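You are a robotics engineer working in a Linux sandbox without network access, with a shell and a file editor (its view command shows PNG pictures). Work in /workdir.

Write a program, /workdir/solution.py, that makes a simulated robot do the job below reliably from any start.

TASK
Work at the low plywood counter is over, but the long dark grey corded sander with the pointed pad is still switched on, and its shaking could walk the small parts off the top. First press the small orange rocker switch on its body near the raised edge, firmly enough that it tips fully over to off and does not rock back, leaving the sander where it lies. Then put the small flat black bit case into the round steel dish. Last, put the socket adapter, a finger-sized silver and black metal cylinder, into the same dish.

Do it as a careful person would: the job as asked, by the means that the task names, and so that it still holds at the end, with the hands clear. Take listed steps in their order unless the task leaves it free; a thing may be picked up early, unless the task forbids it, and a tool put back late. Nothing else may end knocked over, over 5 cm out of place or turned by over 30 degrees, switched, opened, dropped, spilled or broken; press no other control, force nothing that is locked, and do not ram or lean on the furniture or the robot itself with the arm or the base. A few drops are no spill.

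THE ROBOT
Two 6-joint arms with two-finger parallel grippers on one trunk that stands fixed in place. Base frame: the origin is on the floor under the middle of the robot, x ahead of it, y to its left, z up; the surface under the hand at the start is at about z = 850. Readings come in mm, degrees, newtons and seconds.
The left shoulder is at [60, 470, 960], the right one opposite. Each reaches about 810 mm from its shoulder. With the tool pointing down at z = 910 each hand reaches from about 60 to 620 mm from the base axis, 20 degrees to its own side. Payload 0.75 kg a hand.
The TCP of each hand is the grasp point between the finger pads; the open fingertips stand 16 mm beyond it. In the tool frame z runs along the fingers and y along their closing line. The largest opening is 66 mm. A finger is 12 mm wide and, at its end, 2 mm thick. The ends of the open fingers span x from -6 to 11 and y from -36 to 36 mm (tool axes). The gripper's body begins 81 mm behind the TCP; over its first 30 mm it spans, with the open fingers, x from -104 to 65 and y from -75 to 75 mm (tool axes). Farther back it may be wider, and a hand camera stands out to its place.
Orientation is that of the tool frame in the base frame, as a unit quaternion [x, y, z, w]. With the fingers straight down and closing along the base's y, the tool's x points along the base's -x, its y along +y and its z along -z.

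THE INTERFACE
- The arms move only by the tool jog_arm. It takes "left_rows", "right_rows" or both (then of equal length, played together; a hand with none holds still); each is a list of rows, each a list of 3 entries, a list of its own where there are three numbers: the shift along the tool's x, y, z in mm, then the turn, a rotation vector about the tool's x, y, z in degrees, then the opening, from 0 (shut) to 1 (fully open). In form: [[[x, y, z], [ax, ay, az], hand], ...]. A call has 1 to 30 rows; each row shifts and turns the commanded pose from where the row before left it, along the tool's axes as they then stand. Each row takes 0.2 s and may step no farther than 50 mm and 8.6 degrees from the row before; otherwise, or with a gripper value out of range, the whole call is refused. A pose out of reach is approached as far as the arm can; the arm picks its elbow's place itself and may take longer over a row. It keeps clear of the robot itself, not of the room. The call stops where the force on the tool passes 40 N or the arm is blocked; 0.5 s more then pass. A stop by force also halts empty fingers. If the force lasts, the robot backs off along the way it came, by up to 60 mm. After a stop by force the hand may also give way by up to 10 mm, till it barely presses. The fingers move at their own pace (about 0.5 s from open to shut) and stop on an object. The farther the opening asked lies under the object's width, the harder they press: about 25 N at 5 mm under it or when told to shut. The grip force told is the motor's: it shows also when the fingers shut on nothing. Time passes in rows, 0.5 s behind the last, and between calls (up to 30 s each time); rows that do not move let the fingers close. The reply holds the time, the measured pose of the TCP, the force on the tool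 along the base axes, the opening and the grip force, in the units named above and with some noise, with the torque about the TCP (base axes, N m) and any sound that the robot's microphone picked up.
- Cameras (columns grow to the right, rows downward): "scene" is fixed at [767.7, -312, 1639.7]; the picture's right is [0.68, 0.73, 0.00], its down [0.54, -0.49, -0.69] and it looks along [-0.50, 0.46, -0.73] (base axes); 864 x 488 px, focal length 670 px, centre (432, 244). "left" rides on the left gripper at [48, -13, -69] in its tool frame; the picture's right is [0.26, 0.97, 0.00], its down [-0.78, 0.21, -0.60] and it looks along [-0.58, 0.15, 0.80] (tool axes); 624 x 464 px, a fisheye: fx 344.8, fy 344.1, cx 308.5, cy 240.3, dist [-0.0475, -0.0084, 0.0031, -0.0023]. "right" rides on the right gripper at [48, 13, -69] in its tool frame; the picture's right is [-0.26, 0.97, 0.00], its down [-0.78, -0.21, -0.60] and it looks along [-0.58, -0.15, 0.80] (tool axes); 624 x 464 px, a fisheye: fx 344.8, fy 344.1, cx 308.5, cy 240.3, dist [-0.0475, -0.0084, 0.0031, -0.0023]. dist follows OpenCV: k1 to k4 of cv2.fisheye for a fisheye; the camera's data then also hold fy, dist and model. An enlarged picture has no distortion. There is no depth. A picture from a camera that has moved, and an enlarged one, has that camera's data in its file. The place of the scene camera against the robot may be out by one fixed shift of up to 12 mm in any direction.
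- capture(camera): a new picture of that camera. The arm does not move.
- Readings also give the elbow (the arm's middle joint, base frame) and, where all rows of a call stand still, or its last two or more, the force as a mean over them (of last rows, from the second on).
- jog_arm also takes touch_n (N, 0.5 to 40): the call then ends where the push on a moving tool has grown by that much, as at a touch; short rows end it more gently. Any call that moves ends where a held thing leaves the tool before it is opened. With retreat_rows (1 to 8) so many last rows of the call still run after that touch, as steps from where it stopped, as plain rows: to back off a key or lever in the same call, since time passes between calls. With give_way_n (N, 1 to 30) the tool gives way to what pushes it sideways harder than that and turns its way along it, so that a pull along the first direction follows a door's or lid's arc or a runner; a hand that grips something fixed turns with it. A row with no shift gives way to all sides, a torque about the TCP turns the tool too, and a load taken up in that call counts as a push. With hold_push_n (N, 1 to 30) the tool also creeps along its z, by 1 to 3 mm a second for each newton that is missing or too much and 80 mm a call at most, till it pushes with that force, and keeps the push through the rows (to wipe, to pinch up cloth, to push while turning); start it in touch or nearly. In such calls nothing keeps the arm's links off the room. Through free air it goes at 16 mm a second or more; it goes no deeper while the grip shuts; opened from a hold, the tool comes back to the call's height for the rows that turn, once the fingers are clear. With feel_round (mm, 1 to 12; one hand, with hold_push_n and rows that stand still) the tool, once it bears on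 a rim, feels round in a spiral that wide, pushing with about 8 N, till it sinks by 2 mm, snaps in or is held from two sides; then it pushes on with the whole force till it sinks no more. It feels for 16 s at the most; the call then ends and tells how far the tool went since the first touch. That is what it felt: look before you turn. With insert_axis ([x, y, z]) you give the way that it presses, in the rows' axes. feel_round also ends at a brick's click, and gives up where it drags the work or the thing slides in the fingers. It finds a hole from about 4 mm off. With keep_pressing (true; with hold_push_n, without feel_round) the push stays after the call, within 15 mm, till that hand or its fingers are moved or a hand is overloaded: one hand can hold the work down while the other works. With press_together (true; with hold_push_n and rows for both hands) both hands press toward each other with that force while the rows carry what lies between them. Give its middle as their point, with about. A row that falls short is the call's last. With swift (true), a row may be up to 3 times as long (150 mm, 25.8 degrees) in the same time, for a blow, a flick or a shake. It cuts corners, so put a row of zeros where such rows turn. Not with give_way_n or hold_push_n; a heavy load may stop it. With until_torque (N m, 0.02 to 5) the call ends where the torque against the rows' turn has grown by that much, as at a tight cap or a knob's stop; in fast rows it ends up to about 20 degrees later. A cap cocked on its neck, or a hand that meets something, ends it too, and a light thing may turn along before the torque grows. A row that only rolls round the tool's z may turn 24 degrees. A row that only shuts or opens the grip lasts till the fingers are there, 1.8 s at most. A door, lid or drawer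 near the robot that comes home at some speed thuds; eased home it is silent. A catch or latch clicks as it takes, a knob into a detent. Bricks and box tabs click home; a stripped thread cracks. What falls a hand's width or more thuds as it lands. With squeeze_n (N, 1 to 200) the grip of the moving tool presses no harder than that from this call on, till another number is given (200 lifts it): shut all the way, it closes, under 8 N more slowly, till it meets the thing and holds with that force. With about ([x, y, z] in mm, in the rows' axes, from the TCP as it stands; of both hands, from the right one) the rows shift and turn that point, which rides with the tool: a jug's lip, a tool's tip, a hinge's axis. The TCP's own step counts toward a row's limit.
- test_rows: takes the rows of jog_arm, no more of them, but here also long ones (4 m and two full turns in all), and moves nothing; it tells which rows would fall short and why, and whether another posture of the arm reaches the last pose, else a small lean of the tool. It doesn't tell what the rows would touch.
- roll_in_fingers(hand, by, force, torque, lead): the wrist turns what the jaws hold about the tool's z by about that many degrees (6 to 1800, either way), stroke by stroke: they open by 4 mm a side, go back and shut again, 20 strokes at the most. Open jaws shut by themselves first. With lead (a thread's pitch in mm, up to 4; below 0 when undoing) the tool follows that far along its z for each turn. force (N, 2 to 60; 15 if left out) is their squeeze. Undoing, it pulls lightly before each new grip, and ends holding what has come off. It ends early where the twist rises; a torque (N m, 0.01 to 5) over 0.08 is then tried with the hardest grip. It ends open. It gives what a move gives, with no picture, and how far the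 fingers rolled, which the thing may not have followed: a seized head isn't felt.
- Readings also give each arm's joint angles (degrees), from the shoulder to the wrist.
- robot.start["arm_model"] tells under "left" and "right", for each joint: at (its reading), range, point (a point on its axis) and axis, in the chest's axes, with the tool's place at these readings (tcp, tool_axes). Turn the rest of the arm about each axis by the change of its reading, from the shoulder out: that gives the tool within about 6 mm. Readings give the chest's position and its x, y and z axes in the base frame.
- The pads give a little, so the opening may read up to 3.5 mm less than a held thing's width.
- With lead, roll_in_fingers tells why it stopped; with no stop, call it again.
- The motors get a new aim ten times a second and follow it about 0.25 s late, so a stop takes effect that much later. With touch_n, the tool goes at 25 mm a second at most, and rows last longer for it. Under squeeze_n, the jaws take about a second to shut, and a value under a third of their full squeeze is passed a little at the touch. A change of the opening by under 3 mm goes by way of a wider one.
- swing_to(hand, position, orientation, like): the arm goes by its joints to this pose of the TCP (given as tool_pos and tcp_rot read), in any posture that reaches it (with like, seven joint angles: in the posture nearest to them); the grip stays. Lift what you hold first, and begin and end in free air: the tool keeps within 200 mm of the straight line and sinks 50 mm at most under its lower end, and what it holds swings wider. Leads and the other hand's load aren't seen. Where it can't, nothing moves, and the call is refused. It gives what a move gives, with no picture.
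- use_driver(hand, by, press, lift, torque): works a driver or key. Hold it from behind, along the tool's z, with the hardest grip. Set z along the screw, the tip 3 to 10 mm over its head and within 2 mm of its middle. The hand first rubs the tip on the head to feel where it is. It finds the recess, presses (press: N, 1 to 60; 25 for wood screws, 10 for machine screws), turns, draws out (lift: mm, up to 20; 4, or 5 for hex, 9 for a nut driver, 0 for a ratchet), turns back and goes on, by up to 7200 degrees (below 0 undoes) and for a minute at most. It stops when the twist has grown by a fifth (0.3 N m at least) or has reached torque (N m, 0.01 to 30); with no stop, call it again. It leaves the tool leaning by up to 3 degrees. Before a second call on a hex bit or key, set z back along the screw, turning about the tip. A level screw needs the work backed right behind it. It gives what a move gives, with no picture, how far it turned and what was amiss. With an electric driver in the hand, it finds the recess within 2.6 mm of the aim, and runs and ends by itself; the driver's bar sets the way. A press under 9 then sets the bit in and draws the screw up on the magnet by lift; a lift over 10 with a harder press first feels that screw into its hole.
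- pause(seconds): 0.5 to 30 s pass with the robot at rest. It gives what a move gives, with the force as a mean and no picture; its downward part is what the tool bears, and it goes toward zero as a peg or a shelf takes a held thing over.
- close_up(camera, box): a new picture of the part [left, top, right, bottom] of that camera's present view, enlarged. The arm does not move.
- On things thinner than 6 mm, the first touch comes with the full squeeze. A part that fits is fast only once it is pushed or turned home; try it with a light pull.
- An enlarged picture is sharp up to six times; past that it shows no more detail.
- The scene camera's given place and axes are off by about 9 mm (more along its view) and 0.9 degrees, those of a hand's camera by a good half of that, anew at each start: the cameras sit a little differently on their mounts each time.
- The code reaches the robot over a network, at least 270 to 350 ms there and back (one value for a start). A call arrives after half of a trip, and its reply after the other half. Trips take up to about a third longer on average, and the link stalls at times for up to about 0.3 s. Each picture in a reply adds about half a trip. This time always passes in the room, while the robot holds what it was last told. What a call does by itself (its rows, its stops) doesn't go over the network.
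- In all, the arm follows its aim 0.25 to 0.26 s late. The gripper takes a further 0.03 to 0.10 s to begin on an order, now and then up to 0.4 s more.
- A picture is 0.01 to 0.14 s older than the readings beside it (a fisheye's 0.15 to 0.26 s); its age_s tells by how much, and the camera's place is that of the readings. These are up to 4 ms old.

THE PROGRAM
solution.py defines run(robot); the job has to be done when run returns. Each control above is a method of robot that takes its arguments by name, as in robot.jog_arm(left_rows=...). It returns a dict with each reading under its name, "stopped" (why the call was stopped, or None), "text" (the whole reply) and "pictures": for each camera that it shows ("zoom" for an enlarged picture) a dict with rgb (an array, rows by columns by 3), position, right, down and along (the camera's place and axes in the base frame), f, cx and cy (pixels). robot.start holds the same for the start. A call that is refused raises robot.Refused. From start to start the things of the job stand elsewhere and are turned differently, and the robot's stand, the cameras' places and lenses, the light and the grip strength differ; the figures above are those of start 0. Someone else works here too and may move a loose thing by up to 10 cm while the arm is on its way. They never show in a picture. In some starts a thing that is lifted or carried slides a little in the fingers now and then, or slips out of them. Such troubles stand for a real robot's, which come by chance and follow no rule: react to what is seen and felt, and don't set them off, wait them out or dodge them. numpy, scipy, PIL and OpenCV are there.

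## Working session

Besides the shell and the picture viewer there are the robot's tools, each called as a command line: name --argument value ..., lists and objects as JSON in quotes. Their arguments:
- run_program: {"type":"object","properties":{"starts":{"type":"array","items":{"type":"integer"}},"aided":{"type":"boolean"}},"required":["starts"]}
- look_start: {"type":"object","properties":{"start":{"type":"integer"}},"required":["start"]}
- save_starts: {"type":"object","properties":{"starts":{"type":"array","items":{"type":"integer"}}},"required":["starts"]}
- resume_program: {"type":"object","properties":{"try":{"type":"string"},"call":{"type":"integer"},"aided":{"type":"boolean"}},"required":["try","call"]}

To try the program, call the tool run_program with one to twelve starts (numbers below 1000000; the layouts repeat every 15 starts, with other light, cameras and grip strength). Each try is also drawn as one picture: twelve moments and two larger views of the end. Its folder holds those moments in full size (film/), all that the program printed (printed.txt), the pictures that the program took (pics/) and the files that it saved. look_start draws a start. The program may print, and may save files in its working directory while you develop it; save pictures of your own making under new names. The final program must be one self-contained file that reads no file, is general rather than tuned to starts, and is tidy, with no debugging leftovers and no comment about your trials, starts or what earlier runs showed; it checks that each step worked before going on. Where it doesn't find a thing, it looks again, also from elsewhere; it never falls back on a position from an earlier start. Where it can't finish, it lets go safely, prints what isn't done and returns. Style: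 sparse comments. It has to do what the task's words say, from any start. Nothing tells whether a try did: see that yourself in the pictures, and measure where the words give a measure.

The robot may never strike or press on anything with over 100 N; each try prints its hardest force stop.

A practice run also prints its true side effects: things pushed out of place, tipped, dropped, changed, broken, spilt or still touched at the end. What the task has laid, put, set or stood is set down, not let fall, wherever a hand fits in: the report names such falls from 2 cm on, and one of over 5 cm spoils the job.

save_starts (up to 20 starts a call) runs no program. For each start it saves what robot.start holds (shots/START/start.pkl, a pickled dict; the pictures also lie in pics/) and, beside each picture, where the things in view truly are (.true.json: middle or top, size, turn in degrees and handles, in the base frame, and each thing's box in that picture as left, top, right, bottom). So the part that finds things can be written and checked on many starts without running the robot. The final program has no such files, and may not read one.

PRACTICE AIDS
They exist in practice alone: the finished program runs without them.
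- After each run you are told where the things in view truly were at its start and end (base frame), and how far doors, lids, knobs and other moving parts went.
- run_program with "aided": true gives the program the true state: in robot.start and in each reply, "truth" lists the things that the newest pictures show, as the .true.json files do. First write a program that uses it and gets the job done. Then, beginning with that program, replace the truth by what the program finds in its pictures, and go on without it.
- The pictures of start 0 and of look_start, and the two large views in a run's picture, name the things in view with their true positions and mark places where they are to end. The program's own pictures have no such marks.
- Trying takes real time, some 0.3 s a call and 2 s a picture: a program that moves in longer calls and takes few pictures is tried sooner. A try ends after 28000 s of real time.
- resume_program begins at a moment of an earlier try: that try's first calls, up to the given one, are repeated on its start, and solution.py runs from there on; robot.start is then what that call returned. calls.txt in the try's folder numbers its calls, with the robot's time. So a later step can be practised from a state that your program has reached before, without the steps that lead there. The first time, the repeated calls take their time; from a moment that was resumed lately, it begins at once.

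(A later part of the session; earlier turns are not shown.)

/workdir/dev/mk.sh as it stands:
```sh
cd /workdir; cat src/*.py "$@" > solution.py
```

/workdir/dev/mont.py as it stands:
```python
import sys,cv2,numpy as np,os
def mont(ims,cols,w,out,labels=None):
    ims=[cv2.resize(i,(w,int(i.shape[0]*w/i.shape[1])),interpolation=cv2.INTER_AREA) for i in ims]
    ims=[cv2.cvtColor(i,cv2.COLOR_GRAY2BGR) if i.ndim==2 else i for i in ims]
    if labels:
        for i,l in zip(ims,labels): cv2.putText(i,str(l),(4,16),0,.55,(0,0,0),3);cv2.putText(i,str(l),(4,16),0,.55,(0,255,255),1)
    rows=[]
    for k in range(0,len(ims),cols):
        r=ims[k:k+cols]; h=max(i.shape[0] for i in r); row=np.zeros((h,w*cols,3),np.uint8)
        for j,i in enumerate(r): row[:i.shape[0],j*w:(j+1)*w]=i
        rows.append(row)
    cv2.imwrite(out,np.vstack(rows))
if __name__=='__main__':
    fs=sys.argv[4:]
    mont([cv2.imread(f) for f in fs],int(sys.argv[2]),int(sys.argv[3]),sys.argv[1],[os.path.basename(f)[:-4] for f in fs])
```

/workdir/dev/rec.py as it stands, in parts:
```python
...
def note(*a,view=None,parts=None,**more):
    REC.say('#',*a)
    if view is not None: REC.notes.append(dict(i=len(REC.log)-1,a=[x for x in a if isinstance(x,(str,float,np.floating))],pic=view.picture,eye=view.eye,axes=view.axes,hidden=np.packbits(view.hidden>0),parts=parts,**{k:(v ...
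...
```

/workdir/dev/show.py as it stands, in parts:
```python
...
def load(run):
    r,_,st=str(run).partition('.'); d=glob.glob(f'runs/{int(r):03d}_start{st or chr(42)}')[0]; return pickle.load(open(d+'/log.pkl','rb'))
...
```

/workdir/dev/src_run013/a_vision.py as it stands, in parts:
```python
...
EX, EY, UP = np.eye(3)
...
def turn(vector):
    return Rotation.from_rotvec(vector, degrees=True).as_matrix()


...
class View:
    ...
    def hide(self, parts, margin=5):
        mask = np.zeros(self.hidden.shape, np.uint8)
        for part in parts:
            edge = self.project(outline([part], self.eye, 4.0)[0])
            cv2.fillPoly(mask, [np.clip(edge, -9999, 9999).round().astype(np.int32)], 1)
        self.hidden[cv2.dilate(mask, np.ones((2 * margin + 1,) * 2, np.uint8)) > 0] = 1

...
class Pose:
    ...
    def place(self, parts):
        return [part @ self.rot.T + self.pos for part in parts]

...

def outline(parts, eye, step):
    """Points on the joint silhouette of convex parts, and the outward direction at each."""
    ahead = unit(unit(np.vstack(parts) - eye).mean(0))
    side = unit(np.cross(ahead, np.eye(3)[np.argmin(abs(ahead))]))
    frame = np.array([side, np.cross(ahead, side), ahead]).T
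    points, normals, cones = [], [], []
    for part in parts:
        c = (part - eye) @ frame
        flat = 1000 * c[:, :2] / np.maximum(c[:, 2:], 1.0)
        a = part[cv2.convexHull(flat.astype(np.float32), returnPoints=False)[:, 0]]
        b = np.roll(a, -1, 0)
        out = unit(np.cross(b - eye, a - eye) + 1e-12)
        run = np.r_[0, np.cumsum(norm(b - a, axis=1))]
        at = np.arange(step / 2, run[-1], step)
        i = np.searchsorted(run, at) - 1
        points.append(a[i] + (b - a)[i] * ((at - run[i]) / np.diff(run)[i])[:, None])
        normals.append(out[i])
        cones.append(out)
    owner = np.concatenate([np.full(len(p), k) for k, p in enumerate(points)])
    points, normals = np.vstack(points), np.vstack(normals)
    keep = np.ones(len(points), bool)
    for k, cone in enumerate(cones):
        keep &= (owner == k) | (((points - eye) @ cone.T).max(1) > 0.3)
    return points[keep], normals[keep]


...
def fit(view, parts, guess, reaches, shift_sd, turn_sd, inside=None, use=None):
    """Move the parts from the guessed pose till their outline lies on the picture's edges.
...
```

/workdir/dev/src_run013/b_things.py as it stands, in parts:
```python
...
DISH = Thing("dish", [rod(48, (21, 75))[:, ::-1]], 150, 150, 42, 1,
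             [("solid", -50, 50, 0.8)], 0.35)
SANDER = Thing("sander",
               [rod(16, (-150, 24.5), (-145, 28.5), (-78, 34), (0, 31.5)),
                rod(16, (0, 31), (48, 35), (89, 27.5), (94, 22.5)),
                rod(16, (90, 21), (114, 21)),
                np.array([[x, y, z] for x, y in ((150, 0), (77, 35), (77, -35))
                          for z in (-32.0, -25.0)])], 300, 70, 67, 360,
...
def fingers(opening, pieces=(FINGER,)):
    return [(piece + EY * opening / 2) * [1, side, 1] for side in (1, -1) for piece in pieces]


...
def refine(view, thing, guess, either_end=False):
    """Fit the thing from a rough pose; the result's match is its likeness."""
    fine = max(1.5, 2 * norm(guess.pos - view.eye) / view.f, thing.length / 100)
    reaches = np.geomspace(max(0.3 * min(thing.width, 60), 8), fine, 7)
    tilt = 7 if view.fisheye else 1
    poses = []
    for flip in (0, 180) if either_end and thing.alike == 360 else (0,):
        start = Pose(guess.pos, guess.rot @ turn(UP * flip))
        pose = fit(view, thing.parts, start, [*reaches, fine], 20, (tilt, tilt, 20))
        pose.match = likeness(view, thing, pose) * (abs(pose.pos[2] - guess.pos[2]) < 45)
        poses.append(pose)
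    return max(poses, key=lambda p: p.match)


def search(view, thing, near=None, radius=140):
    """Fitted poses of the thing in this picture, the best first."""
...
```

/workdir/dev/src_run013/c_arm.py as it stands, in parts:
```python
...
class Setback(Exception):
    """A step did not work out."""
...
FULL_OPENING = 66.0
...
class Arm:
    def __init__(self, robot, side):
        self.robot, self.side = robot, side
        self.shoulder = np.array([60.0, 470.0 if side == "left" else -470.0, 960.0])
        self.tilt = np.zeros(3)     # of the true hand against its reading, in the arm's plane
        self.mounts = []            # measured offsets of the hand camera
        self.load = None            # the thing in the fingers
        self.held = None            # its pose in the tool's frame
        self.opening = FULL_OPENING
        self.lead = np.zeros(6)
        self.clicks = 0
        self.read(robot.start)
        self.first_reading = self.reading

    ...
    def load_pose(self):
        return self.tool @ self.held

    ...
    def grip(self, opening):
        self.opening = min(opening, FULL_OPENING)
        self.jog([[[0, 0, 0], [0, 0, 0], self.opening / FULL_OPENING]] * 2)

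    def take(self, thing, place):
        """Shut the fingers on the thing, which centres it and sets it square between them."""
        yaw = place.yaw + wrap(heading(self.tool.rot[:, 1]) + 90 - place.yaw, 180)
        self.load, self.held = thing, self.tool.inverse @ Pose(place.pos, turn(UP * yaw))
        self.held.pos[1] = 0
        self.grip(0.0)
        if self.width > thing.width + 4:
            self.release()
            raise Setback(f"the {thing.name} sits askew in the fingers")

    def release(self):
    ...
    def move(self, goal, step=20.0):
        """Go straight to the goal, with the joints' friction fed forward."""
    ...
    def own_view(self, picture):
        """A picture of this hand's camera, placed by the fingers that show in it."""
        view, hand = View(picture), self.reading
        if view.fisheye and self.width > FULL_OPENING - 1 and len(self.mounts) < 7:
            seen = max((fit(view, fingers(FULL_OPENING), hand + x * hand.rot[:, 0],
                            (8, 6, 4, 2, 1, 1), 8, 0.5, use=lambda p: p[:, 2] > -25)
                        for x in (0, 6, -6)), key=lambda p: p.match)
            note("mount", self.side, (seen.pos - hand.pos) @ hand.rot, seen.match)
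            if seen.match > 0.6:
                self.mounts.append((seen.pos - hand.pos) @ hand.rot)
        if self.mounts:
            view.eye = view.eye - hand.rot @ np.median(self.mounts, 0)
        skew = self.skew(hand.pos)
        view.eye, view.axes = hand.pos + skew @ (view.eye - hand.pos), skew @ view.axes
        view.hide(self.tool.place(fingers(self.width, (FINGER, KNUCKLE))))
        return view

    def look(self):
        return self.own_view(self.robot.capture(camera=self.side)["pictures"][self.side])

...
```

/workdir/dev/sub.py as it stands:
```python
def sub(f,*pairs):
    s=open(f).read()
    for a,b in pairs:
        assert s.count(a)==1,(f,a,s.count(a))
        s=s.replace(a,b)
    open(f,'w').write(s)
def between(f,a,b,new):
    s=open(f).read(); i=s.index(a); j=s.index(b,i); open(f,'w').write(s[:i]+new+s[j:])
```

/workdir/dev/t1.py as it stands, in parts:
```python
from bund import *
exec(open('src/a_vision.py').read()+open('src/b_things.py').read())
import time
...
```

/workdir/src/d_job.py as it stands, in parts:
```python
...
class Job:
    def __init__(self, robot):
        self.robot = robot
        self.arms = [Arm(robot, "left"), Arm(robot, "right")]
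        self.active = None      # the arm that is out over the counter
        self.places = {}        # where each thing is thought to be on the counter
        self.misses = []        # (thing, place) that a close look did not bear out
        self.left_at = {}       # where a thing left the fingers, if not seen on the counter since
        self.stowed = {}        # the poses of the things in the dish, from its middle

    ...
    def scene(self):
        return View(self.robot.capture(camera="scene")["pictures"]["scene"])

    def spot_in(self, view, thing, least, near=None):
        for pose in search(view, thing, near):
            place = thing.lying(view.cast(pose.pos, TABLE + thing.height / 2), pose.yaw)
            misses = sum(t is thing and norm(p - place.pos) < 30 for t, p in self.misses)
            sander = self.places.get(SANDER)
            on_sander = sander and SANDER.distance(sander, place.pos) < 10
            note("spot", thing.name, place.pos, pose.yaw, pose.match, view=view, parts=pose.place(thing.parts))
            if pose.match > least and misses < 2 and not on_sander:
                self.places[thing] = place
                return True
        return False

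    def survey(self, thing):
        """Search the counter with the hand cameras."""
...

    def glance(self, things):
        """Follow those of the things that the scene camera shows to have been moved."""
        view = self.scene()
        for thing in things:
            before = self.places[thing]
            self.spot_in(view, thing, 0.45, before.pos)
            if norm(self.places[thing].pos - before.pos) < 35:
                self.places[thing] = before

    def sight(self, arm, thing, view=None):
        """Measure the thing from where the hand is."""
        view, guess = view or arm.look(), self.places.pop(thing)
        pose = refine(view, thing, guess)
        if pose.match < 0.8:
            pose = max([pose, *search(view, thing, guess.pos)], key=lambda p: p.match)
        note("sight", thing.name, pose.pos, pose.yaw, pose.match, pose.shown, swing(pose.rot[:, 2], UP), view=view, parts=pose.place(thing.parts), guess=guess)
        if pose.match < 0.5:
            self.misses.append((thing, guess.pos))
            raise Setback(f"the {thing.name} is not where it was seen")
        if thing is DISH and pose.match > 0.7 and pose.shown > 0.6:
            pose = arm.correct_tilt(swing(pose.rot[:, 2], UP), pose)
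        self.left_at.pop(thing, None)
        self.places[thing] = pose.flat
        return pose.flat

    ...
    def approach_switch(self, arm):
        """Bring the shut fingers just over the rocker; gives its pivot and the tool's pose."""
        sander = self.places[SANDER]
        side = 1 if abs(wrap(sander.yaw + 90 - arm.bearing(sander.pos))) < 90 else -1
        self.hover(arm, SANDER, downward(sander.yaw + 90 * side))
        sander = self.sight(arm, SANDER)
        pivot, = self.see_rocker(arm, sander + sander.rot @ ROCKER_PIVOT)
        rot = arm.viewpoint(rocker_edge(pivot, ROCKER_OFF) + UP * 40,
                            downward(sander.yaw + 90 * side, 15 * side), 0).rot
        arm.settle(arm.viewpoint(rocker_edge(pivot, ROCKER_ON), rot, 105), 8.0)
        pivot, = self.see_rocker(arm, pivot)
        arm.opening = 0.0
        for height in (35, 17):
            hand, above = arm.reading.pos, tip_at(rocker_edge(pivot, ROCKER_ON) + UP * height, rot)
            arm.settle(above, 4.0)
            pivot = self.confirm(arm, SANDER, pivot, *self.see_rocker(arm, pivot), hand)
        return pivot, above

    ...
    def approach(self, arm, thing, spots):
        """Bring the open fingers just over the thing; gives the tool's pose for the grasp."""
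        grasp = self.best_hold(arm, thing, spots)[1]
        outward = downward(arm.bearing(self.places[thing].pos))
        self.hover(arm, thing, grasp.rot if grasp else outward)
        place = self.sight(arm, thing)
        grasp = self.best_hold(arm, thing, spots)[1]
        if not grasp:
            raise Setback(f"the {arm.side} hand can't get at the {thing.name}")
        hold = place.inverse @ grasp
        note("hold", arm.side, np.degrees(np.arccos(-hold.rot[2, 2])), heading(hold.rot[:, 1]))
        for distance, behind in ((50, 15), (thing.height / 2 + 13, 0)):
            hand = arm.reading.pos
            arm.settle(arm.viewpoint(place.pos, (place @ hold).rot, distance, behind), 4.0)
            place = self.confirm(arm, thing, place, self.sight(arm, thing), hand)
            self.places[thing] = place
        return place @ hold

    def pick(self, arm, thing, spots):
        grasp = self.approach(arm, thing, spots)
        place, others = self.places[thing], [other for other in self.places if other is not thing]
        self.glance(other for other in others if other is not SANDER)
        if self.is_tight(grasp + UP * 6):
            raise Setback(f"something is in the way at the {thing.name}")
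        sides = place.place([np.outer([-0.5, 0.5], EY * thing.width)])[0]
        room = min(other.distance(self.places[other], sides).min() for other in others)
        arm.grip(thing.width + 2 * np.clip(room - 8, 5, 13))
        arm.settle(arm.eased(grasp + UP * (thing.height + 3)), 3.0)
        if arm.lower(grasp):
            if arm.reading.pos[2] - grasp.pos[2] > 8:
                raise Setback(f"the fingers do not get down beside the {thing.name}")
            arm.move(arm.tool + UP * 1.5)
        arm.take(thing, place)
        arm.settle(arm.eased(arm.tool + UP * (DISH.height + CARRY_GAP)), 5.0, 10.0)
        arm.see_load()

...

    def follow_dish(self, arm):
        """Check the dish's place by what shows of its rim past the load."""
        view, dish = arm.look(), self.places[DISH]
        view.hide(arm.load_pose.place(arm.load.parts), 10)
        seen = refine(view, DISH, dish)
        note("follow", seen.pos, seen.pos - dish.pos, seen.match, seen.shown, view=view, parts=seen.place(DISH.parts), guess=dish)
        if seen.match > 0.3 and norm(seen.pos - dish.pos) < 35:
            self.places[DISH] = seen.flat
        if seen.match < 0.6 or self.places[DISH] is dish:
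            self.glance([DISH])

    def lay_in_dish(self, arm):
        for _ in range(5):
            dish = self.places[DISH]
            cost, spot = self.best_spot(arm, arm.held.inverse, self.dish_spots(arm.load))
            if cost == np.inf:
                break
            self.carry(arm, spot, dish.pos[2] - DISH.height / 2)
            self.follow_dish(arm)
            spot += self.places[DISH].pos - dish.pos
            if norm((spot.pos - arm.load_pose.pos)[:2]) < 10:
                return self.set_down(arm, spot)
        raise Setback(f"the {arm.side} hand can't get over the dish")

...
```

```bash
cd /workdir && awk '($1>=87 && $1<=91)||($1>=106 && $1<=113)' runs/014_start24/trace.txt | grep -v mount | dev/f; echo; awk '($1>=61 && $1<=77)' runs/014_start30/trace.txt | grep -v mount | dev/f; echo;  awk '($1<=24)' runs/014_start32/trace.txt | grep -v mount | dev/f
```

```text
87 r tip [ 377.7 -275.5 855.8] e [-0.5 -0.2 -1.2] F [-5. -7. -2.] w 47.7 
88 TRUE socket adapter [376.0, -281.0, 860.0] -65.0 23
89 TRUE socket adapter [371.0, -275.0, 860.0] -64.0 22
89 EVENT None stopped in row 7 (right hand): the held thing left the tool; the commanded pose is now the measured one
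89 r tip [ 377.2 -274.7 922. ] e [ 0.4 -0.5 -4.3] F [3. 2. 3.] w 0.0 ['stopped in row 7 (right hand): the held thing left the tool; the
89 # SETBACK the right arm was stopped in row 7 (right hand): the held thing left the tool; the commanded pose is now the measured one
91 r tip [ 377.6 -275.3 958.7] e [-0.5 0.5 -2.5] F [ -1. -1. -10.] w 8.0 
91 # costs 31.0 right
106 r tip [ 371.1 -270.2 866.9] e [ 0. -0.7 0.1] F [3. 2. 7.] w 47.4 
107 r tip [ 371.1 -270.2 860.2] e [0.3 0.1 0.4] F [3. 2. 7.] w 47.4 
108 r tip [ 371.1 -270.2 857. ] e [-0.1 0.4 -0.9] F [0. 2. 6.] w 47.4 
109 r tip [ 371.1 -270.2 853.4] e [ 0. -0.2 0.6] F [-12. -10. 2.] w 47.4 
110 TRUE socket adapter [370.0, -276.0, 860.0] -64.0 22
111 TRUE socket adapter [368.0, -268.0, 864.0] -61.0 65
111 EVENT thud None
111 r tip [ 371.3 -270.4 921. ] e [-1.1 -1.6 -0.3] F [ -1. -2. -10.] w 0.0 
111 # SETBACK the socket adapter is not in the fingers
112 TRUE socket adapter [373.0, -262.0, 860.0] -63.0 112
113 r tip [ 369.7 -271.4 958.7] e [ 1. 0. -0.2] F [ -2. 0. -10.] w 8.0 
113 # costs 28.28 right

61 # sight socket adapter [ 214.3 -101.2 857. ] -97.56 0.79 1.0 [ 1.5 0. -0. ]
61 # hold left 15.0 90.0
62 l tip [217.9 -74. 901.4] e [ 0.6 0.6 -1.3] F [-7. 24. -4.] w 66.1 
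63 # sight socket adapter [214.5 -98.6 858. ] -97.75 0.83 1.0 [ 0.6 0.2 -0. ]
63 # tilt left [-1.1 -0.7 -0.3] [214.6 -97.2 857.3]
64 l tip [215.4 -91. 880.5] e [-1. -0.2 0.9] F [-8. 24. -0.] w 66.1 
65 # sight socket adapter [214. -98. 854.3] -97.75 0.78 1.0 [ 3.9 -1. 0. ]
66 # spot dish [341.1 121.1 871. ] -1.28 0.86
68 l tip [215.1 -90.1 873.8] e [-0.4 -0.3 0.7] F [ 4. -14. 3.] w 47.9 
69 l tip [215.1 -90.1 868.1] e [ 2.3 -0.4 1.2] F [ 1. -5. 6.] w 47.9 
70 l tip [215.1 -90.1 862.5] e [-1.7 0.4 -0.6] F [ 2. -6. 6.] w 47.9 
71 l tip [215.1 -90.1 855.3] e [0.8 0.4 0.5] F [ 0. -4. 6.] w 47.9 
72 l tip [215.1 -90.1 852.3] e [ 1.4 0.4 -0.2] F [ 2. -5. 6.] w 47.9 
73 l tip [215.1 -90.1 848.8] e [ 0.8 -0.4 0.2] F [ 6. -14. 13.] w 47.5 
76 l tip [214.5 -90.7 958.6] e [-1.8 0.3 -8.5] F [ -2. 6. -10.] w 41.0 
76 # SETBACK the socket adapter sits askew in the fingers
76 # costs 15.25 left
77 l tip [ 314. 177.5 1001.4] e [0.6 1.6 5.8] F [ 12. -14. 3.] w 66.1 

1 l tip [ 296.4 517. 1044. ] e [-1.9 -0.6 2.5] F [10. 1. 7.] w 65.9 
2 r tip [ 296.4 -517. 1044. ] e [-0.9 -1.2 1. ] F [ 6. -0. 7.] w 65.9 
3 # spot sander [483.9 263. 883.5] -89.87 0.75
3 # spot dish [321.6 169.8 871. ] 0.39 0.8
3 # spot bit case [530.3 55.6 858. ] -0.37 1.0
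3 # spot socket adapter [390.3 -20.5 861. ] -14.88 0.91
4 l tip [ 453.9 262.9 1013.5] e [ 0.7 3.6 -8.8] F [-16. 8. -7.] w 65.9 
5 # sight sander [496.4 264.4 890.4] -87.85 0.82 0.77 [-0.9 0.7 0. ]
6 # rocker 41.0 [519.1 271. 896.2] 1.0
7 l tip [ 503.8 270.4 1013.7] e [ 1. -2.1 2.4] F [18. -9. 6.] w 65.9 
8 # rocker 41.0 [517.9 267.5 894.3] 0.96
9 l tip [529.7 267.9 945.5] e [ 2.9 -0.8 -2. ] F [ 3. -2. 5.] w 0.0 
10 # rocker 41.0 [515.9 265.1 896.3] 1.0
10 # tilt left [-1.8 0.1 -0.6] [515. 263.5 896.6]
11 l tip [526.8 263.9 929.7] e [-0.7 1.5 -2.7] F [ 8. -3. 5.] w 0.0 
12 # rocker 41.0 [513.5 263.5 895.4] 0.56
12 # SETBACK the switch is not to be seen on the sander
13 l tip [526. 265.4 958.6] e [-1.7 -1.2 -0.4] F [-1. 2. -8.] w 0.0 
14 l tip [ 296.4 517. 1044. ] e [-1.4 -1.4 4.9] F [12. 1. 5.] w 65.9 
15 # spot sander [484. 262.8 883.5] -89.88 0.75
16 l tip [ 454. 262.7 1013.5] e [ 1.6 6.3 -7.6] F [-15. 9. -8.] w 65.9 
17 # sight sander [494.7 258.5 889.3] -88.41 0.81 0.77 [ 0.5 0.6 -0. ]
18 # rocker 41.0 [517.4 266.6 895. ] 1.0
19 l tip [ 502. 266.2 1012.5] e [-1.8 -2.1 1. ] F [ 19. -10. 6.] w 65.9 
20 # rocker 41.0 [515.8 263.3 894.6] 1.0
21 l tip [527.6 263.6 945.7] e [ 1.6 -0.1 1.5] F [ 4. -2. 6.] w 0.0 
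22 # rocker 41.0 [514.6 263.4 896.6] 0.99
22 # tilt left [-1.8 0.3 -0.6] [514.4 263.5 896.7]
23 l tip [526.3 263.8 929.8] e [ 0.9 -0.4 -2.1] F [ 4. -3. 7.] w 0.0 
24 # rocker 41.0 [514.5 264.1 896.7] 0.83
```

```bash
cd /workdir && python3 - <<'E'
import pickle,glob
for d in sorted(glob.glob('runs/01[34]_*/log.pkl')):
    log=pickle.load(open(d,'rb'))[0]; out=[]
    for i,(n,k,o) in enumerate(log):
        for side in('left','right'):
            r=k.get(side+'_rows')
            if r and len(r)==2 and r[0][0]==[0,0,0] and r[0][2]==0:
                out.append(f"{i}{side[0]} {o[side+'_grip_width']}/{o[side+'_gripper_force']:.0f}>{log[i+1][2][side+'_grip_width']}")
    print(d[5:-8],*out)
E
awk '($1>=80 && $1<=96)' runs/014_start30/trace.txt | grep -v mount | dev/f;  awk '($1>=97 && $1<=102)||($1>=119&&$1<=136)' runs/014_start24/trace.txt | grep -v mount | dev/f; grep -h '# rocker' runs/01[234]*/trace.txt | awk '{print $NF}' | sort -n | head -30 | tr '\n' ' '; python3 dev/show.py 14.32 rocker
```

```text
013_start1 44r 39.3/27>39.3 78l 39.3/27>39.3 115l 20.3/27>20.3
013_start15 41l 39.2/33>39.2 77l 20.8/33>20.8
013_start16 40r 39.3/23>39.3 81l 19.8/23>19.8
013_start17 38l 39.3/33>39.3 81l 20.8/33>20.8
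013_start18 39r 39.2/33>39.2 72l 39.2/33>39.2 106r 20.9/33>20.9
013_start19 38r 39.5/20>39.5 77r 21.0/20>0.0 98l 19.6/20>19.6
013_start20 39r 39.2/31>39.2 70r 20.8/31>20.8
013_start21 37l 39.2/26>39.2 71l 20.5/24>20.5
013_start22 39r 39.1/33>39.1 74l 39.1/33>39.1 112r 20.8/33>20.8 148l 19.6/33>19.6
013_start23 45r 39.4/26>39.4 80r 20.8/26>20.8
013_start25
013_start28 37r 39.1/33>39.1 78l 39.1/33>39.1 113r 20.9/33>20.9 146l 19.4/33>19.4
014_start24 41r 39.4/26>39.4 88r 19.5/26>0.0 110r 19.5/26>0.0 133r 19.5/27>19.5
014_start25 49l 39.3/27>39.3 84l 21.1/26>20.9
014_start26 38r 39.2/30>39.2 71r 21.0/29>21.0
014_start27 39r 39.2/34>39.2 75r 20.9/33>20.9
014_start29 48r 39.1/32>39.1 82l 39.1/33>39.1 116r 20.9/33>20.9
014_start30 37l 39.1/31>39.1 74l 31.5/31>41.0 93l 20.9/31>20.9
014_start31 39r 39.0/33>39.0 72l 39.0/33>39.0 110l 20.8/33>20.5
014_start32 51l 39.2/33>39.2 89l 39.2/33>39.2 125r 20.9/33>20.9 161l 19.4/33>19.4
014_start33 41r 39.3/33>39.3 82r 20.7/34>20.7
014_start34 51r 39.3/33>39.3 87l 39.0/33>39.0 136l 39.0/33>39.0 173r 17.1/33>17.1 212l 19.5/33>19.5
014_start40 42r 41.0/28>41.0 91l 20.9/28>20.9
014_start55 44r 40.0/33>40.0 83l 39.1/33>39.1 119r 19.2/33>19.0 155l 19.6/33>19.6
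80 # sight socket adapter [ 215.2 -102.5 857.2] -97.33 0.81 1.0 [ 1.9 -0.3 0. ]
80 # hold left 15.0 90.0
81 l tip [218.7 -75.3 901.7] e [-0.8 2.2 0.9] F [-7. 24. -3.] w 66.1 
82 # sight socket adapter [214.4 -99.4 857.8] -97.63 0.82 1.0 [ 1.4 -0.1 0. ]
82 # tilt left [-1.6 -0.6 -0.9] [213.6 -97.5 857.1]
83 l tip [214.4 -91.4 880.3] e [-1. -0.9 0.3] F [-3. 13. 1.] w 66.1 
84 # sight socket adapter [213.9 -97.7 854.1] -98.43 0.86 1.0 [ 3.9 -1. 0. ]
85 # spot dish [341.2 121.1 871. ] -1.12 0.87
87 l tip [215. -89.8 873.5] e [-0.8 -0.5 1.7] F [ 1. -4. 5.] w 47.9 
88 l tip [215. -89.8 868.5] e [-0.7 0.5 -1.7] F [ 2. -6. 6.] w 47.9 
89 l tip [215. -89.8 860.7] e [-0.2 0.3 -0.7] F [-1. -1. 6.] w 47.9 
90 l tip [215. -89.8 854.3] e [0.5 0.4 1. ] F [ 1. -5. 7.] w 47.9 
91 l tip [215. -89.8 848.5] e [-0.1 -0.3 1.3] F [ 2. -3. 5.] w 47.9 
92 l tip [215. -89.8 848.5] e [ 0.2 -0.2 0.5] F [ 2. -5. 10.] w 47.9 
93 TRUE socket adapter [208.0, -97.0, 861.0] -98.0 1
94 TRUE socket adapter [212.0, -94.0, 916.0] -98.0 1
94 l tip [209.5 -90.3 916.3] e [ 4.4 2.6 -12.3] F [ -1. 2. -11.] w 20.9 
95 TRUE socket adapter [209.0, -96.0, 928.0] -98.0 1
95 l tip [209.5 -90.3 916.3] e [0.6 1. 0.3] F [ 1. -3. -8.] w 20.9 
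96 TRUE socket adapter [209.0, -96.0, 929.0] -98.0 1
96 # held [-5.5 -1.5 10.1] [-7.7 -1.2 13.8] [-5.2 0. 13.1] 0.5 0.69 [-1.3 -0.2 -2. ]
97 # sight socket adapter [ 374.8 -281. 855.6] -65.6 0.9 1.0 [ 1.7 1.7 -0. ]
97 # hold right 20.0 90.0
98 r tip [ 361.9 -252.6 897.4] e [0.5 0.4 0.4] F [2. 3. 7.] w 65.6 
99 # sight socket adapter [ 374.4 -279.1 857.6] -65.09 0.9 1.0 [ 1.7 0.9 -0. ]
99 # tilt right [ 2.5 -0.4 -2. ] [ 374.4 -278.6 857.4]
100 r tip [ 370.9 -271.1 879.9] e [-1.2 -0.2 -1.5] F [2. 3. 6.] w 65.6 
101 # sight socket adapter [ 374.5 -277.4 858.7] -64.84 0.89 1.0 [ 1.1 0.7 -0. ]
102 # spot dish [356.4 84.7 871. ] 0.66 0.86
119 # sight socket adapter [ 377.8 -266.9 855.2] -64.17 0.98 1.0 [ 2. 1.1 -0. ]
119 # hold right 20.0 90.0
120 r tip [ 364.2 -238.8 897. ] e [ 0.7 -1.5 1.1] F [3. 3. 7.] w 65.6 
121 # sight socket adapter [ 376.9 -264.1 858.4] -62.77 0.9 1.0 [ 0.8 0.3 -0. ]
121 # tilt right [ 3.1 -0.9 -1.7] [ 377.1 -263. 858. ]
122 r tip [ 373.4 -255.7 880.5] e [0.8 0.6 1.4] F [2. 4. 6.] w 65.6 
123 # sight socket adapter [ 376.8 -262.6 858.1] -62.2 0.88 1.0 [ 0.5 0.2 -0. ]
124 # spot dish [356.5 84.7 871. ] 0.58 0.86
126 r tip [ 373.1 -255.6 873.4] e [-0.7 0.3 -1.1] F [ 0. -2. 4.] w 47.4 
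127 r tip [ 373.1 -255.6 865.8] e [-0.3 0.7 1.3] F [3. 4. 6.] w 47.4 
128 r tip [ 373.1 -255.6 862.4] e [-0.1 0.1 -0.5] F [2. 3. 5.] w 47.4 
129 r tip [ 373.1 -255.6 857.3] e [-1. -0.3 0.7] F [2. 4. 7.] w 47.4 
130 r tip [ 373.1 -255.6 852.8] e [0. 0.4 1.6] F [-16. -14. 6.] w 46.4 
131 r tip [ 373.1 -255.6 852.8] e [0.5 0.5 1.3] F [ 1. 8. 19.] w 46.1 
132 r tip [ 373.7 -255. 855.6] e [-0.4 -0.2 -1.3] F [3. 5. 1.] w 47.0 
133 TRUE socket adapter [373.0, -262.0, 860.0] -62.0 113
134 TRUE socket adapter [372.0, -263.0, 922.0] -62.0 114
134 r tip [ 373.6 -254.8 921.2] e [-0.5 -1.2 -5.2] F [ -1. -1. -10.] w 19.5 
135 TRUE socket adapter [373.0, -261.0, 928.0] -61.0 113
135 r tip [ 373.6 -254.8 921.2] e [-0.2 -0.2 1.4] F [ -0. 1. -10.] w 19.5 
136 TRUE socket adapter [373.0, -261.0, 929.0] -61.0 113
136 # held [-7. -2. 16.4] [-6.6 -1.9 15.7] [-5.4 0. 15.3] 0.69 0.65 [-1.2 -0.8 1.1]
0.56 0.83 0.9 0.9 0.9 0.91 0.91 0.91 0.92 0.92 0.92 0.92 0.92 0.93 0.93 0.93 0.93 0.93 0.93 0.93 0.93 0.93 0.93 0.93 0.93 0.93 0.94 0.94 0.94 0.94 10
```

View /workdir/dev/v.png

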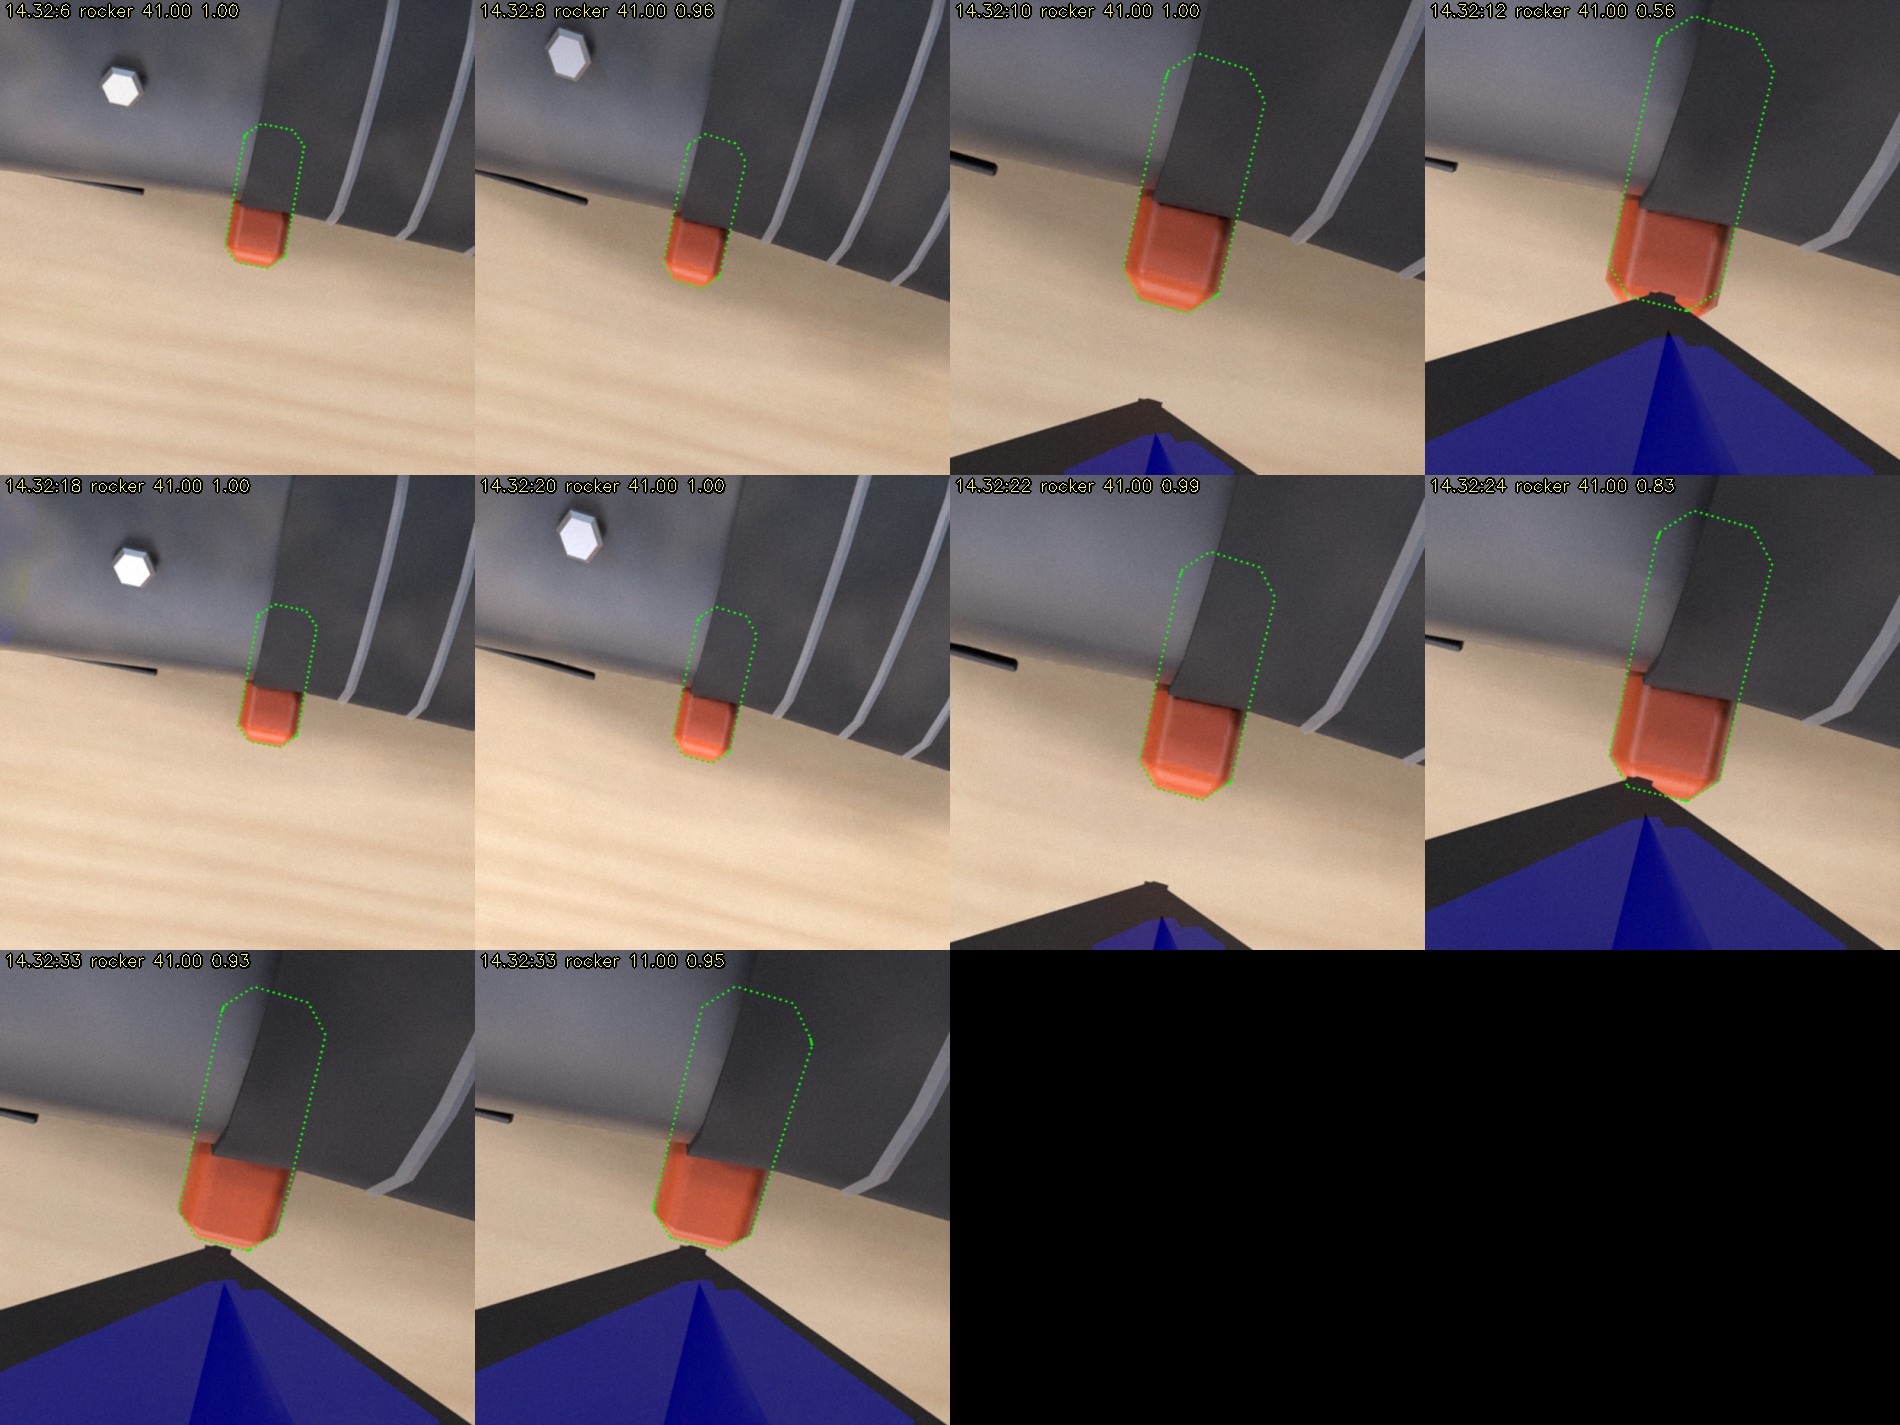

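```bash
cd /workdir && grep '# mount left' runs/014_start32/trace.txt | dev/f; for d in runs/01[34]_*; do echo $d $(grep -m1 '# mount left' $d/trace.txt | dev/f) "|" $(grep '# mount left' $d/trace.txt | tail -1| dev/f); done; cat dev/show.py
```

```text
5 # mount left [ 5.2 -4.5 -5.7] 0.56
17 # mount left [ 5.4 -4.7 -5.9] 0.56
38 # mount left [ 6.5 -4.6 -5. ] 0.85
40 # mount left [ 5.1 -4.9 -4.7] 0.98
42 # mount left [ 6.3 -4.1 -4.8] 0.99
75 # mount left [ 5.8 -4.3 -5.5] 0.68
75 # mount left [ 5.8 -4.3 -5.5] 0.68
77 # mount left [ 5.6 -2.5 -1.6] 0.44
79 # mount left [ 6.1 -4.7 -4.9] 0.69
81 # mount left [ 5.9 -4.5 -5.1] 0.83
runs/013_start1 5 # mount left [ 6.6 -4.8 -6.6] 0.64 | 137 # mount left [ 6.9 -4.8 -7.6] 0.58
runs/013_start15 5 # mount left [-3.6 0.1 0.4] 0.62 | 99 # mount left [-3.3 0.1 0.5] 0.54
runs/013_start16 5 # mount left [-2.7 -1.4 -1.8] 1.0 | 68 # mount left [-1.9 -0.1 -1.2] 0.6
runs/013_start17 5 # mount left [ 2.3 -2.2 0.6] 0.7 | 65 # mount left [ 3.2 -1.9 -1.2] 0.68
runs/013_start18 5 # mount left [ 1.4 -3. -8. ] 0.7 | 89 # mount left [ 3.1 -2.1 -7.6] 0.71
runs/013_start19 5 # mount left [-0.5 -3.4 -1. ] 0.66 | 118 # mount left [ 0.9 -2.3 -0.6] 0.57
runs/013_start20 5 # mount left [ 8.6 -4.6 0.2] 0.71 | 5 # mount left [ 8.6 -4.6 0.2] 0.71
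runs/013_start21 5 # mount left [-0.9 -4.9 -4.6] 0.9 | 56 # mount left [-0.4 -4.5 -4.5] 0.89
runs/013_start22 5 # mount left [-2.8 -1. -2.4] 0.74 | 96 # mount left [-2.5 -0. -2.4] 0.69
runs/013_start23 5 # mount left [-5.3 -5.6 17.7] 0.81 | 5 # mount left [-5.3 -5.6 17.7] 0.81
runs/013_start25 5 # mount left [-5.1 -0.4 5. ] 0.79 | 53 # mount left [-5.1 0.6 4.8] 0.94
runs/013_start28 5 # mount left [-3.7 -3.1 6.1] 0.56 | 70 # mount left [-4.5 -2.4 6.4] 1.0
runs/014_start24 5 # mount left [ 1.4 -3.7 -0.8] 0.92 | 5 # mount left [ 1.4 -3.7 -0.8] 0.92
runs/014_start25 5 # mount left [-5.4 -0. 4.7] 0.79 | 67 # mount left [-4.7 0.5 5. ] 0.66
runs/014_start26 5 # mount left [-3.7 -3.6 11. ] 0.79 | 5 # mount left [-3.7 -3.6 11. ] 0.79
runs/014_start27 5 # mount left [-2.8 -1.8 -5. ] 0.85 | 5 # mount left [-2.8 -1.8 -5. ] 0.85
runs/014_start29 6 # mount left [-1.2 -1.3 -2.3] 0.81 | 99 # mount left [-0.5 -0.2 -1.2] 0.69
runs/014_start30 5 # mount left [ 4.3 -4.4 -1.3] 0.63 | 57 # mount left [ 5.8 -4.1 -1.4] 0.64
runs/014_start31 5 # mount left [-1.6 2.2 -3.6] 0.63 | 94 # mount left [-1.1 3.2 -4.4] 0.61
runs/014_start32 5 # mount left [ 5.2 -4.5 -5.7] 0.56 | 81 # mount left [ 5.9 -4.5 -5.1] 0.83
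runs/014_start33 5 # mount left [-2.9 -4.7 6.4] 0.56 | 5 # mount left [-2.9 -4.7 6.4] 0.56
runs/014_start34 5 # mount left [-5. 0.5 10.2] 0.44 | 194 # mount left [-4.3 0.4 10.6] 0.9
runs/014_start40 5 # mount left [-0.4 2.1 -7. ] 0.75 | 112 # mount left [-0.4 1.8 -7.5] 0.66
runs/014_start55 5 # mount left [-2. -7.6 -0.8] 0.65 | 101 # mount left [-1.3 -6.8 -0.8] 0.68
import sys; sys.path[:0]=['dev','src']
import pickle,glob,numpy as np,cv2
from mont import mont
S={'note':lambda *a,**k:None,'__name__':'__main__'}; exec(''.join(open(f).read() for f in sorted(glob.glob('src/*.py'))),S); globals().update({k:v for k,v in S.items() if k!='__name__'})
np.set_printoptions(precision=1,suppress=True,linewidth=200)
def load(run):
    r,_,st=str(run).partition('.'); d=glob.glob(f'runs/{int(r):03d}_start{st or chr(42)}')[0]; return pickle.load(open(d+'/log.pkl','rb'))
def view(n):
    v=View(n['pic']); v.eye,v.axes=n['eye'],n['axes']; v.hidden=np.unpackbits(n['hidden']).reshape(v.hidden.shape).astype(np.float32); return v
def draw(v,parts,im=None,col=(0,255,0)):
    if im is None: im=v.rgb[...,::-1].copy(); im[v.hidden>0,0]=120
    if parts:
        d=norm(np.vstack(parts).mean(0)-v.eye)/v.f
        for u in v.project(outline(parts,v.eye,7*d)[0]):
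            if abs(u).max()<5000: cv2.circle(im,tuple((u*8).round().astype(int)),9,col,-1,cv2.LINE_AA,3)
    return im
if __name__=='__main__':
    ims=[];lab=[]
    for run in sys.argv[1].split(','):
        for n in load(run)[1]:
            l=f"{run}:{n['i']} "+' '.join(x if isinstance(x,str) else f'{x:.2f}' for x in n['a'])
            if len(sys.argv)<3 or any(k in l for k in sys.argv[2:]): ims.append(draw(view(n),n['parts'])); lab.append(l)
    c=min(5,int(np.ceil(len(ims)**.5))); mont(ims,c,min(624,1900//c),'dev/v.png',lab); print(len(ims))
```

```bash
cd /workdir && python3 - <<'E'
import sys; sys.path.insert(0,'dev')
from sub import *
f='src/c_arm.py'
sub(f,("# measured offsets of the hand camera","# (match, offset) as measured for the hand camera"),
("len(self.mounts) < 7","len(self.mounts) < 9"),
('''            if seen.match > 0.6:
                self.mounts.append((seen.pos - hand.pos) @ hand.rot)
        if self.mounts:
            view.eye = view.eye - hand.rot @ np.median(self.mounts, 0)
''','''            if seen.match > 0.4:
                self.mounts.append((seen.match, (seen.pos - hand.pos) @ hand.rot))
        if self.mounts:
            matches, offsets = map(np.array, zip(*self.mounts))
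            view.eye = view.eye - hand.rot @ np.median(offsets[matches > matches.max() - 0.2], 0)
'''),
('''        self.grip(0.0)
        if self.width > thing.width + 4:
''','''        self.grip(0.0)
        if self.width > thing.width + 4:    # the fingertips may be stuck on the counter
            self.move(self.tool + UP * 2.5)
        if self.width > thing.width + 4:
'''))
f='src/d_job.py'
sub(f,('''        self.misses = []  ''','''        self.in_scene = {}      # where the scene camera last showed it
        self.misses = []  '''),
('''                self.places[thing] = place
                return True
''','''                self.places[thing] = place
                if not view.fisheye:
                    self.in_scene[thing] = place
                return True
'''),
('''rot, 105), 8.0)
''','''rot, 105), 8.0)
        arm.look()      # to measure the camera's mount with the counter behind the fingers
'''),
("for height in (35, 17):","for height in (35, 19):"),
('''        self.glance(other for other in others if other is not SANDER)
''','''        if DISH in self.glance(other for other in others if other is not SANDER):
            raise Setback("the dish has moved")
'''))
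between(f,'    def glance(','    def sight(','''    def glance(self, things):
        """Those of the things that the scene camera shows to have moved; notes where to."""
        view, moved = self.scene(), []
        for thing in things:
            known, before = self.places[thing], self.in_scene.get(thing)
            self.spot_in(view, thing, 0.45, known.pos)
            if before and norm(self.in_scene[thing].pos - before.pos) > 15:
                moved.append(thing)
            else:
                self.places[thing] = known
        return moved

''')
between(f,'    def follow_dish(','    def lay_in_dish(','''    def follow_dish(self, arm):
        """Check the dish's place by what shows of its rim past the load."""
        view = arm.look()
        view.hide(arm.load_pose.place(arm.load.parts), 10)
        seen = refine(view, DISH, self.places[DISH])
        if seen.match < 0.6:
            self.glance([DISH])
            around = (refine(view, DISH, self.places[DISH] + [x, y, 0])
                      for x, y in product((0, -35, 35), repeat=2))
            seen = max([seen, *around], key=lambda p: p.match)
        note("follow", seen.pos, seen.pos - self.places[DISH].pos, seen.match, seen.shown, view=view, parts=seen.place(DISH.parts), guess=self.places[DISH])
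        if seen.match > (0.3 if norm(seen.pos - self.places[DISH].pos) < 20 else 0.45):
            self.places[DISH] = seen.flat

''')
E
cat > dev/fol.py <<'E'
from show import *
rng=np.random.default_rng(0); res=[]
for d in sorted(glob.glob('runs/01[34]_*/log.pkl')):
    for n in pickle.load(open(d,'rb'))[1]:
        if n['a'][0]!='follow': continue
        v=view(n); ref=refine(v,DISH,Pose(*n['guess'])); out=[]
        for r in (0,30,50,75,100):
            g=ref.flat+turn(UP*rng.uniform(0,360))@EX*r
            seen=refine(v,DISH,g)
            if seen.match<.6: seen=max([seen,*(refine(v,DISH,g+[x,y,0]) for x,y in product((0,-35,35),repeat=2))],key=lambda p:p.match)
            ok=seen.match>(.3 if norm(seen.pos-g.pos)<20 else .45); e=norm(seen.pos-ref.pos)
            res.append((r,ok,e)); out.append(f"{'+' if ok else '-'}{seen.match:.2f}/{e:.0f}")
        if any(ok and e>10 for r,ok,e in res[-5:]): print(d[5:-8],n['i'],f'{ref.match:.2f}',*out)
res=np.array(res)
for r in (0,30,50,75,100):
    q=res[res[:,0]==r]; print(r,len(q),'right',((q[:,1]>0)&(q[:,2]<10)).sum(),'wrong',((q[:,1]>0)&(q[:,2]>=10)).sum())
E
time python3 dev/fol.py; grep -h '# spot dish' runs/01[34]_*/trace.txt | wc -l; for d in runs/01[34]_*; do grep '# spot dish' $d/trace.txt | sed 's/[][]/ /g' | awk -v d=$d '$NF>0.3{if(n++ && ($5-x)^2+($6-y)^2>16) print d,$1,$5-x,$6-y,$NF; x=$5;y=$6} $NF<0.45{print d,$1,"low",$NF}'; done
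```

```text
013_start15 47 0.92 +0.92/0 +0.64/12 +0.91/0 -0.13/70 -0.02/67
013_start17 88 0.89 +0.91/0 +0.62/23 +0.90/0 +0.88/0 -0.02/51
013_start28 84 0.75 +0.75/0 +0.75/0 +0.75/0 +0.62/10 -0.03/72
014_start31 80 0.78 +0.78/0 +0.77/1 +0.78/0 +0.58/10 -0.02/138
014_start33 89 0.99 +0.99/0 +1.00/0 +1.00/0 +0.46/42 -0.05/54
014_start40 49 0.87 +0.86/0 +0.88/0 +0.86/0 +0.48/32 -0.15/71
0 48 right 48 wrong 0
30 48 right 44 wrong 2
50 48 right 46 wrong 0
75 48 right 20 wrong 4
100 48 right 1 wrong 0
108
runs/013_start1 38 low 0.39
runs/013_start1 38 low 0.2
runs/013_start1 38 low 0.12
runs/013_start1 72 low 0.12
runs/013_start16 3 low 0.4
runs/013_start16 34 low 0.4
runs/013_start16 34 low 0.12
runs/013_start16 75 -3.1 3.7 0.37
runs/013_start16 75 low 0.37
runs/013_start16 75 low 0.12
runs/013_start16 87 low 0.37
runs/013_start16 87 low 0.12
runs/014_start31 66 3 51.4 0.56
runs/014_start55 77 low 0.23
runs/014_start55 77 low 0.23
runs/014_start55 77 low 0.15
runs/014_start55 77 low 0.12
runs/014_start55 148 low 0.3
runs/014_start55 148 low 0.14
runs/014_start55 148 low 0.13
runs/014_start55 148 low 0.07
real	0m30.463s
user	0m30.379s
sys	0m0.242s
```

```bash
cd /workdir && python3 - <<'E'
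import sys; sys.path.insert(0,'dev')
from sub import *
f='src/d_job.py'
sub(f,("self.spot_in(view, thing, 0.45, known.pos)","self.spot_in(view, thing, 0.35, known.pos)"))
between(f,'    def follow_dish(','    def lay_in_dish(','''    def follow_dish(self, arm):
        """Check the dish's place by what shows of its rim past the load."""
        self.glance([DISH])
        view, dish = arm.look(), self.places[DISH]
        view.hide(arm.load_pose.place(arm.load.parts), 10)
        seen = likeliest(refine(view, DISH, dish + [x, y, 0])
                         for x, y in product((0, -35, 35, -70, 70), repeat=2))
        note("follow", seen.pos, seen.pos - dish.pos, seen.match, seen.shown, view=view, parts=seen.place(DISH.parts), guess=dish)
        if seen.match > (0.3 if norm(seen.pos - dish.pos) < 20 else 0.42):
            self.places[DISH] = seen.flat

''')
sub(f,("max([pose, *search(view, thing, guess.pos)], key=lambda p: p.match)","likeliest([pose, *search(view, thing, guess.pos)])"))
sub('src/b_things.py',("return max(poses, key=lambda p: p.match)","return likeliest(poses)"))
sub('src/c_arm.py',('''max((fit(view, fingers(FULL_OPENING), hand + x * hand.rot[:, 0],
                            (8, 6, 4, 2, 1, 1), 8, 0.5, use=lambda p: p[:, 2] > -25)
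                        for x in (0, 6, -6)), key=lambda p: p.match)''','''likeliest(fit(view, fingers(FULL_OPENING), hand + x * hand.rot[:, 0],
                                 (8, 6, 4, 2, 1, 1), 8, 0.5, use=lambda p: p[:, 2] > -25)
                             for x in (0, 6, -6))'''))
sub('src/a_vision.py',('''def outline(parts''','''def likeliest(poses):
    return max(poses, key=lambda pose: pose.match)


def outline(parts'''))
sub('dev/fol.py',("            seen=refine(v,DISH,g)\n",""),("if seen.match<.6: seen=max([seen,*(refine(v,DISH,g+[x,y,0]) for x,y in product((0,-35,35),repeat=2))],key=lambda p:p.match)","seen=likeliest(refine(v,DISH,g+[x,y,0]) for x,y in product((0,-35,35,70,-70),repeat=2))"),(".45",".42"),("ok and e>10","ok and e>5"))
E
time python3 dev/fol.py
```

```text
013_start1 122 0.46 +0.47/1 +0.44/5 +0.44/8 +0.44/7 +0.46/4
013_start15 47 0.92 +0.94/0 +0.97/0 +0.98/0 +0.95/0 +0.48/9
013_start16 86 0.44 +0.43/0 +0.42/7 +0.43/13 +0.43/0 +0.43/6
013_start23 51 0.99 +1.00/0 +0.99/0 +0.99/0 +1.00/0 +0.54/18
013_start28 84 0.75 +0.75/0 +0.75/0 +0.75/0 +0.75/0 +0.61/8
014_start26 42 0.96 +0.96/0 +0.96/0 +0.96/0 +0.96/0 +0.45/18
014_start30 100 0.74 +0.79/0 +0.76/0 +0.76/0 +0.79/1 +0.46/23
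0 48 right 48 wrong 0
30 48 right 48 wrong 0
50 48 right 47 wrong 1
75 48 right 48 wrong 0
100 48 right 38 wrong 3
real	1m40.461s
user	1m40.139s
sys	0m0.215s
```

```bash
cd /workdir && sed -i 's/np.arccos(-hold.rot\[2, 2\])/np.arccos(min(1, -hold.rot[2, 2]))/' src/d_job.py && sh dev/mk.sh dev/rec.py; python3 -m py_compile solution.py; df -h /workdir | tail -1
```

```text
/dev/vda        252G  4.0G   78G   5% /
```

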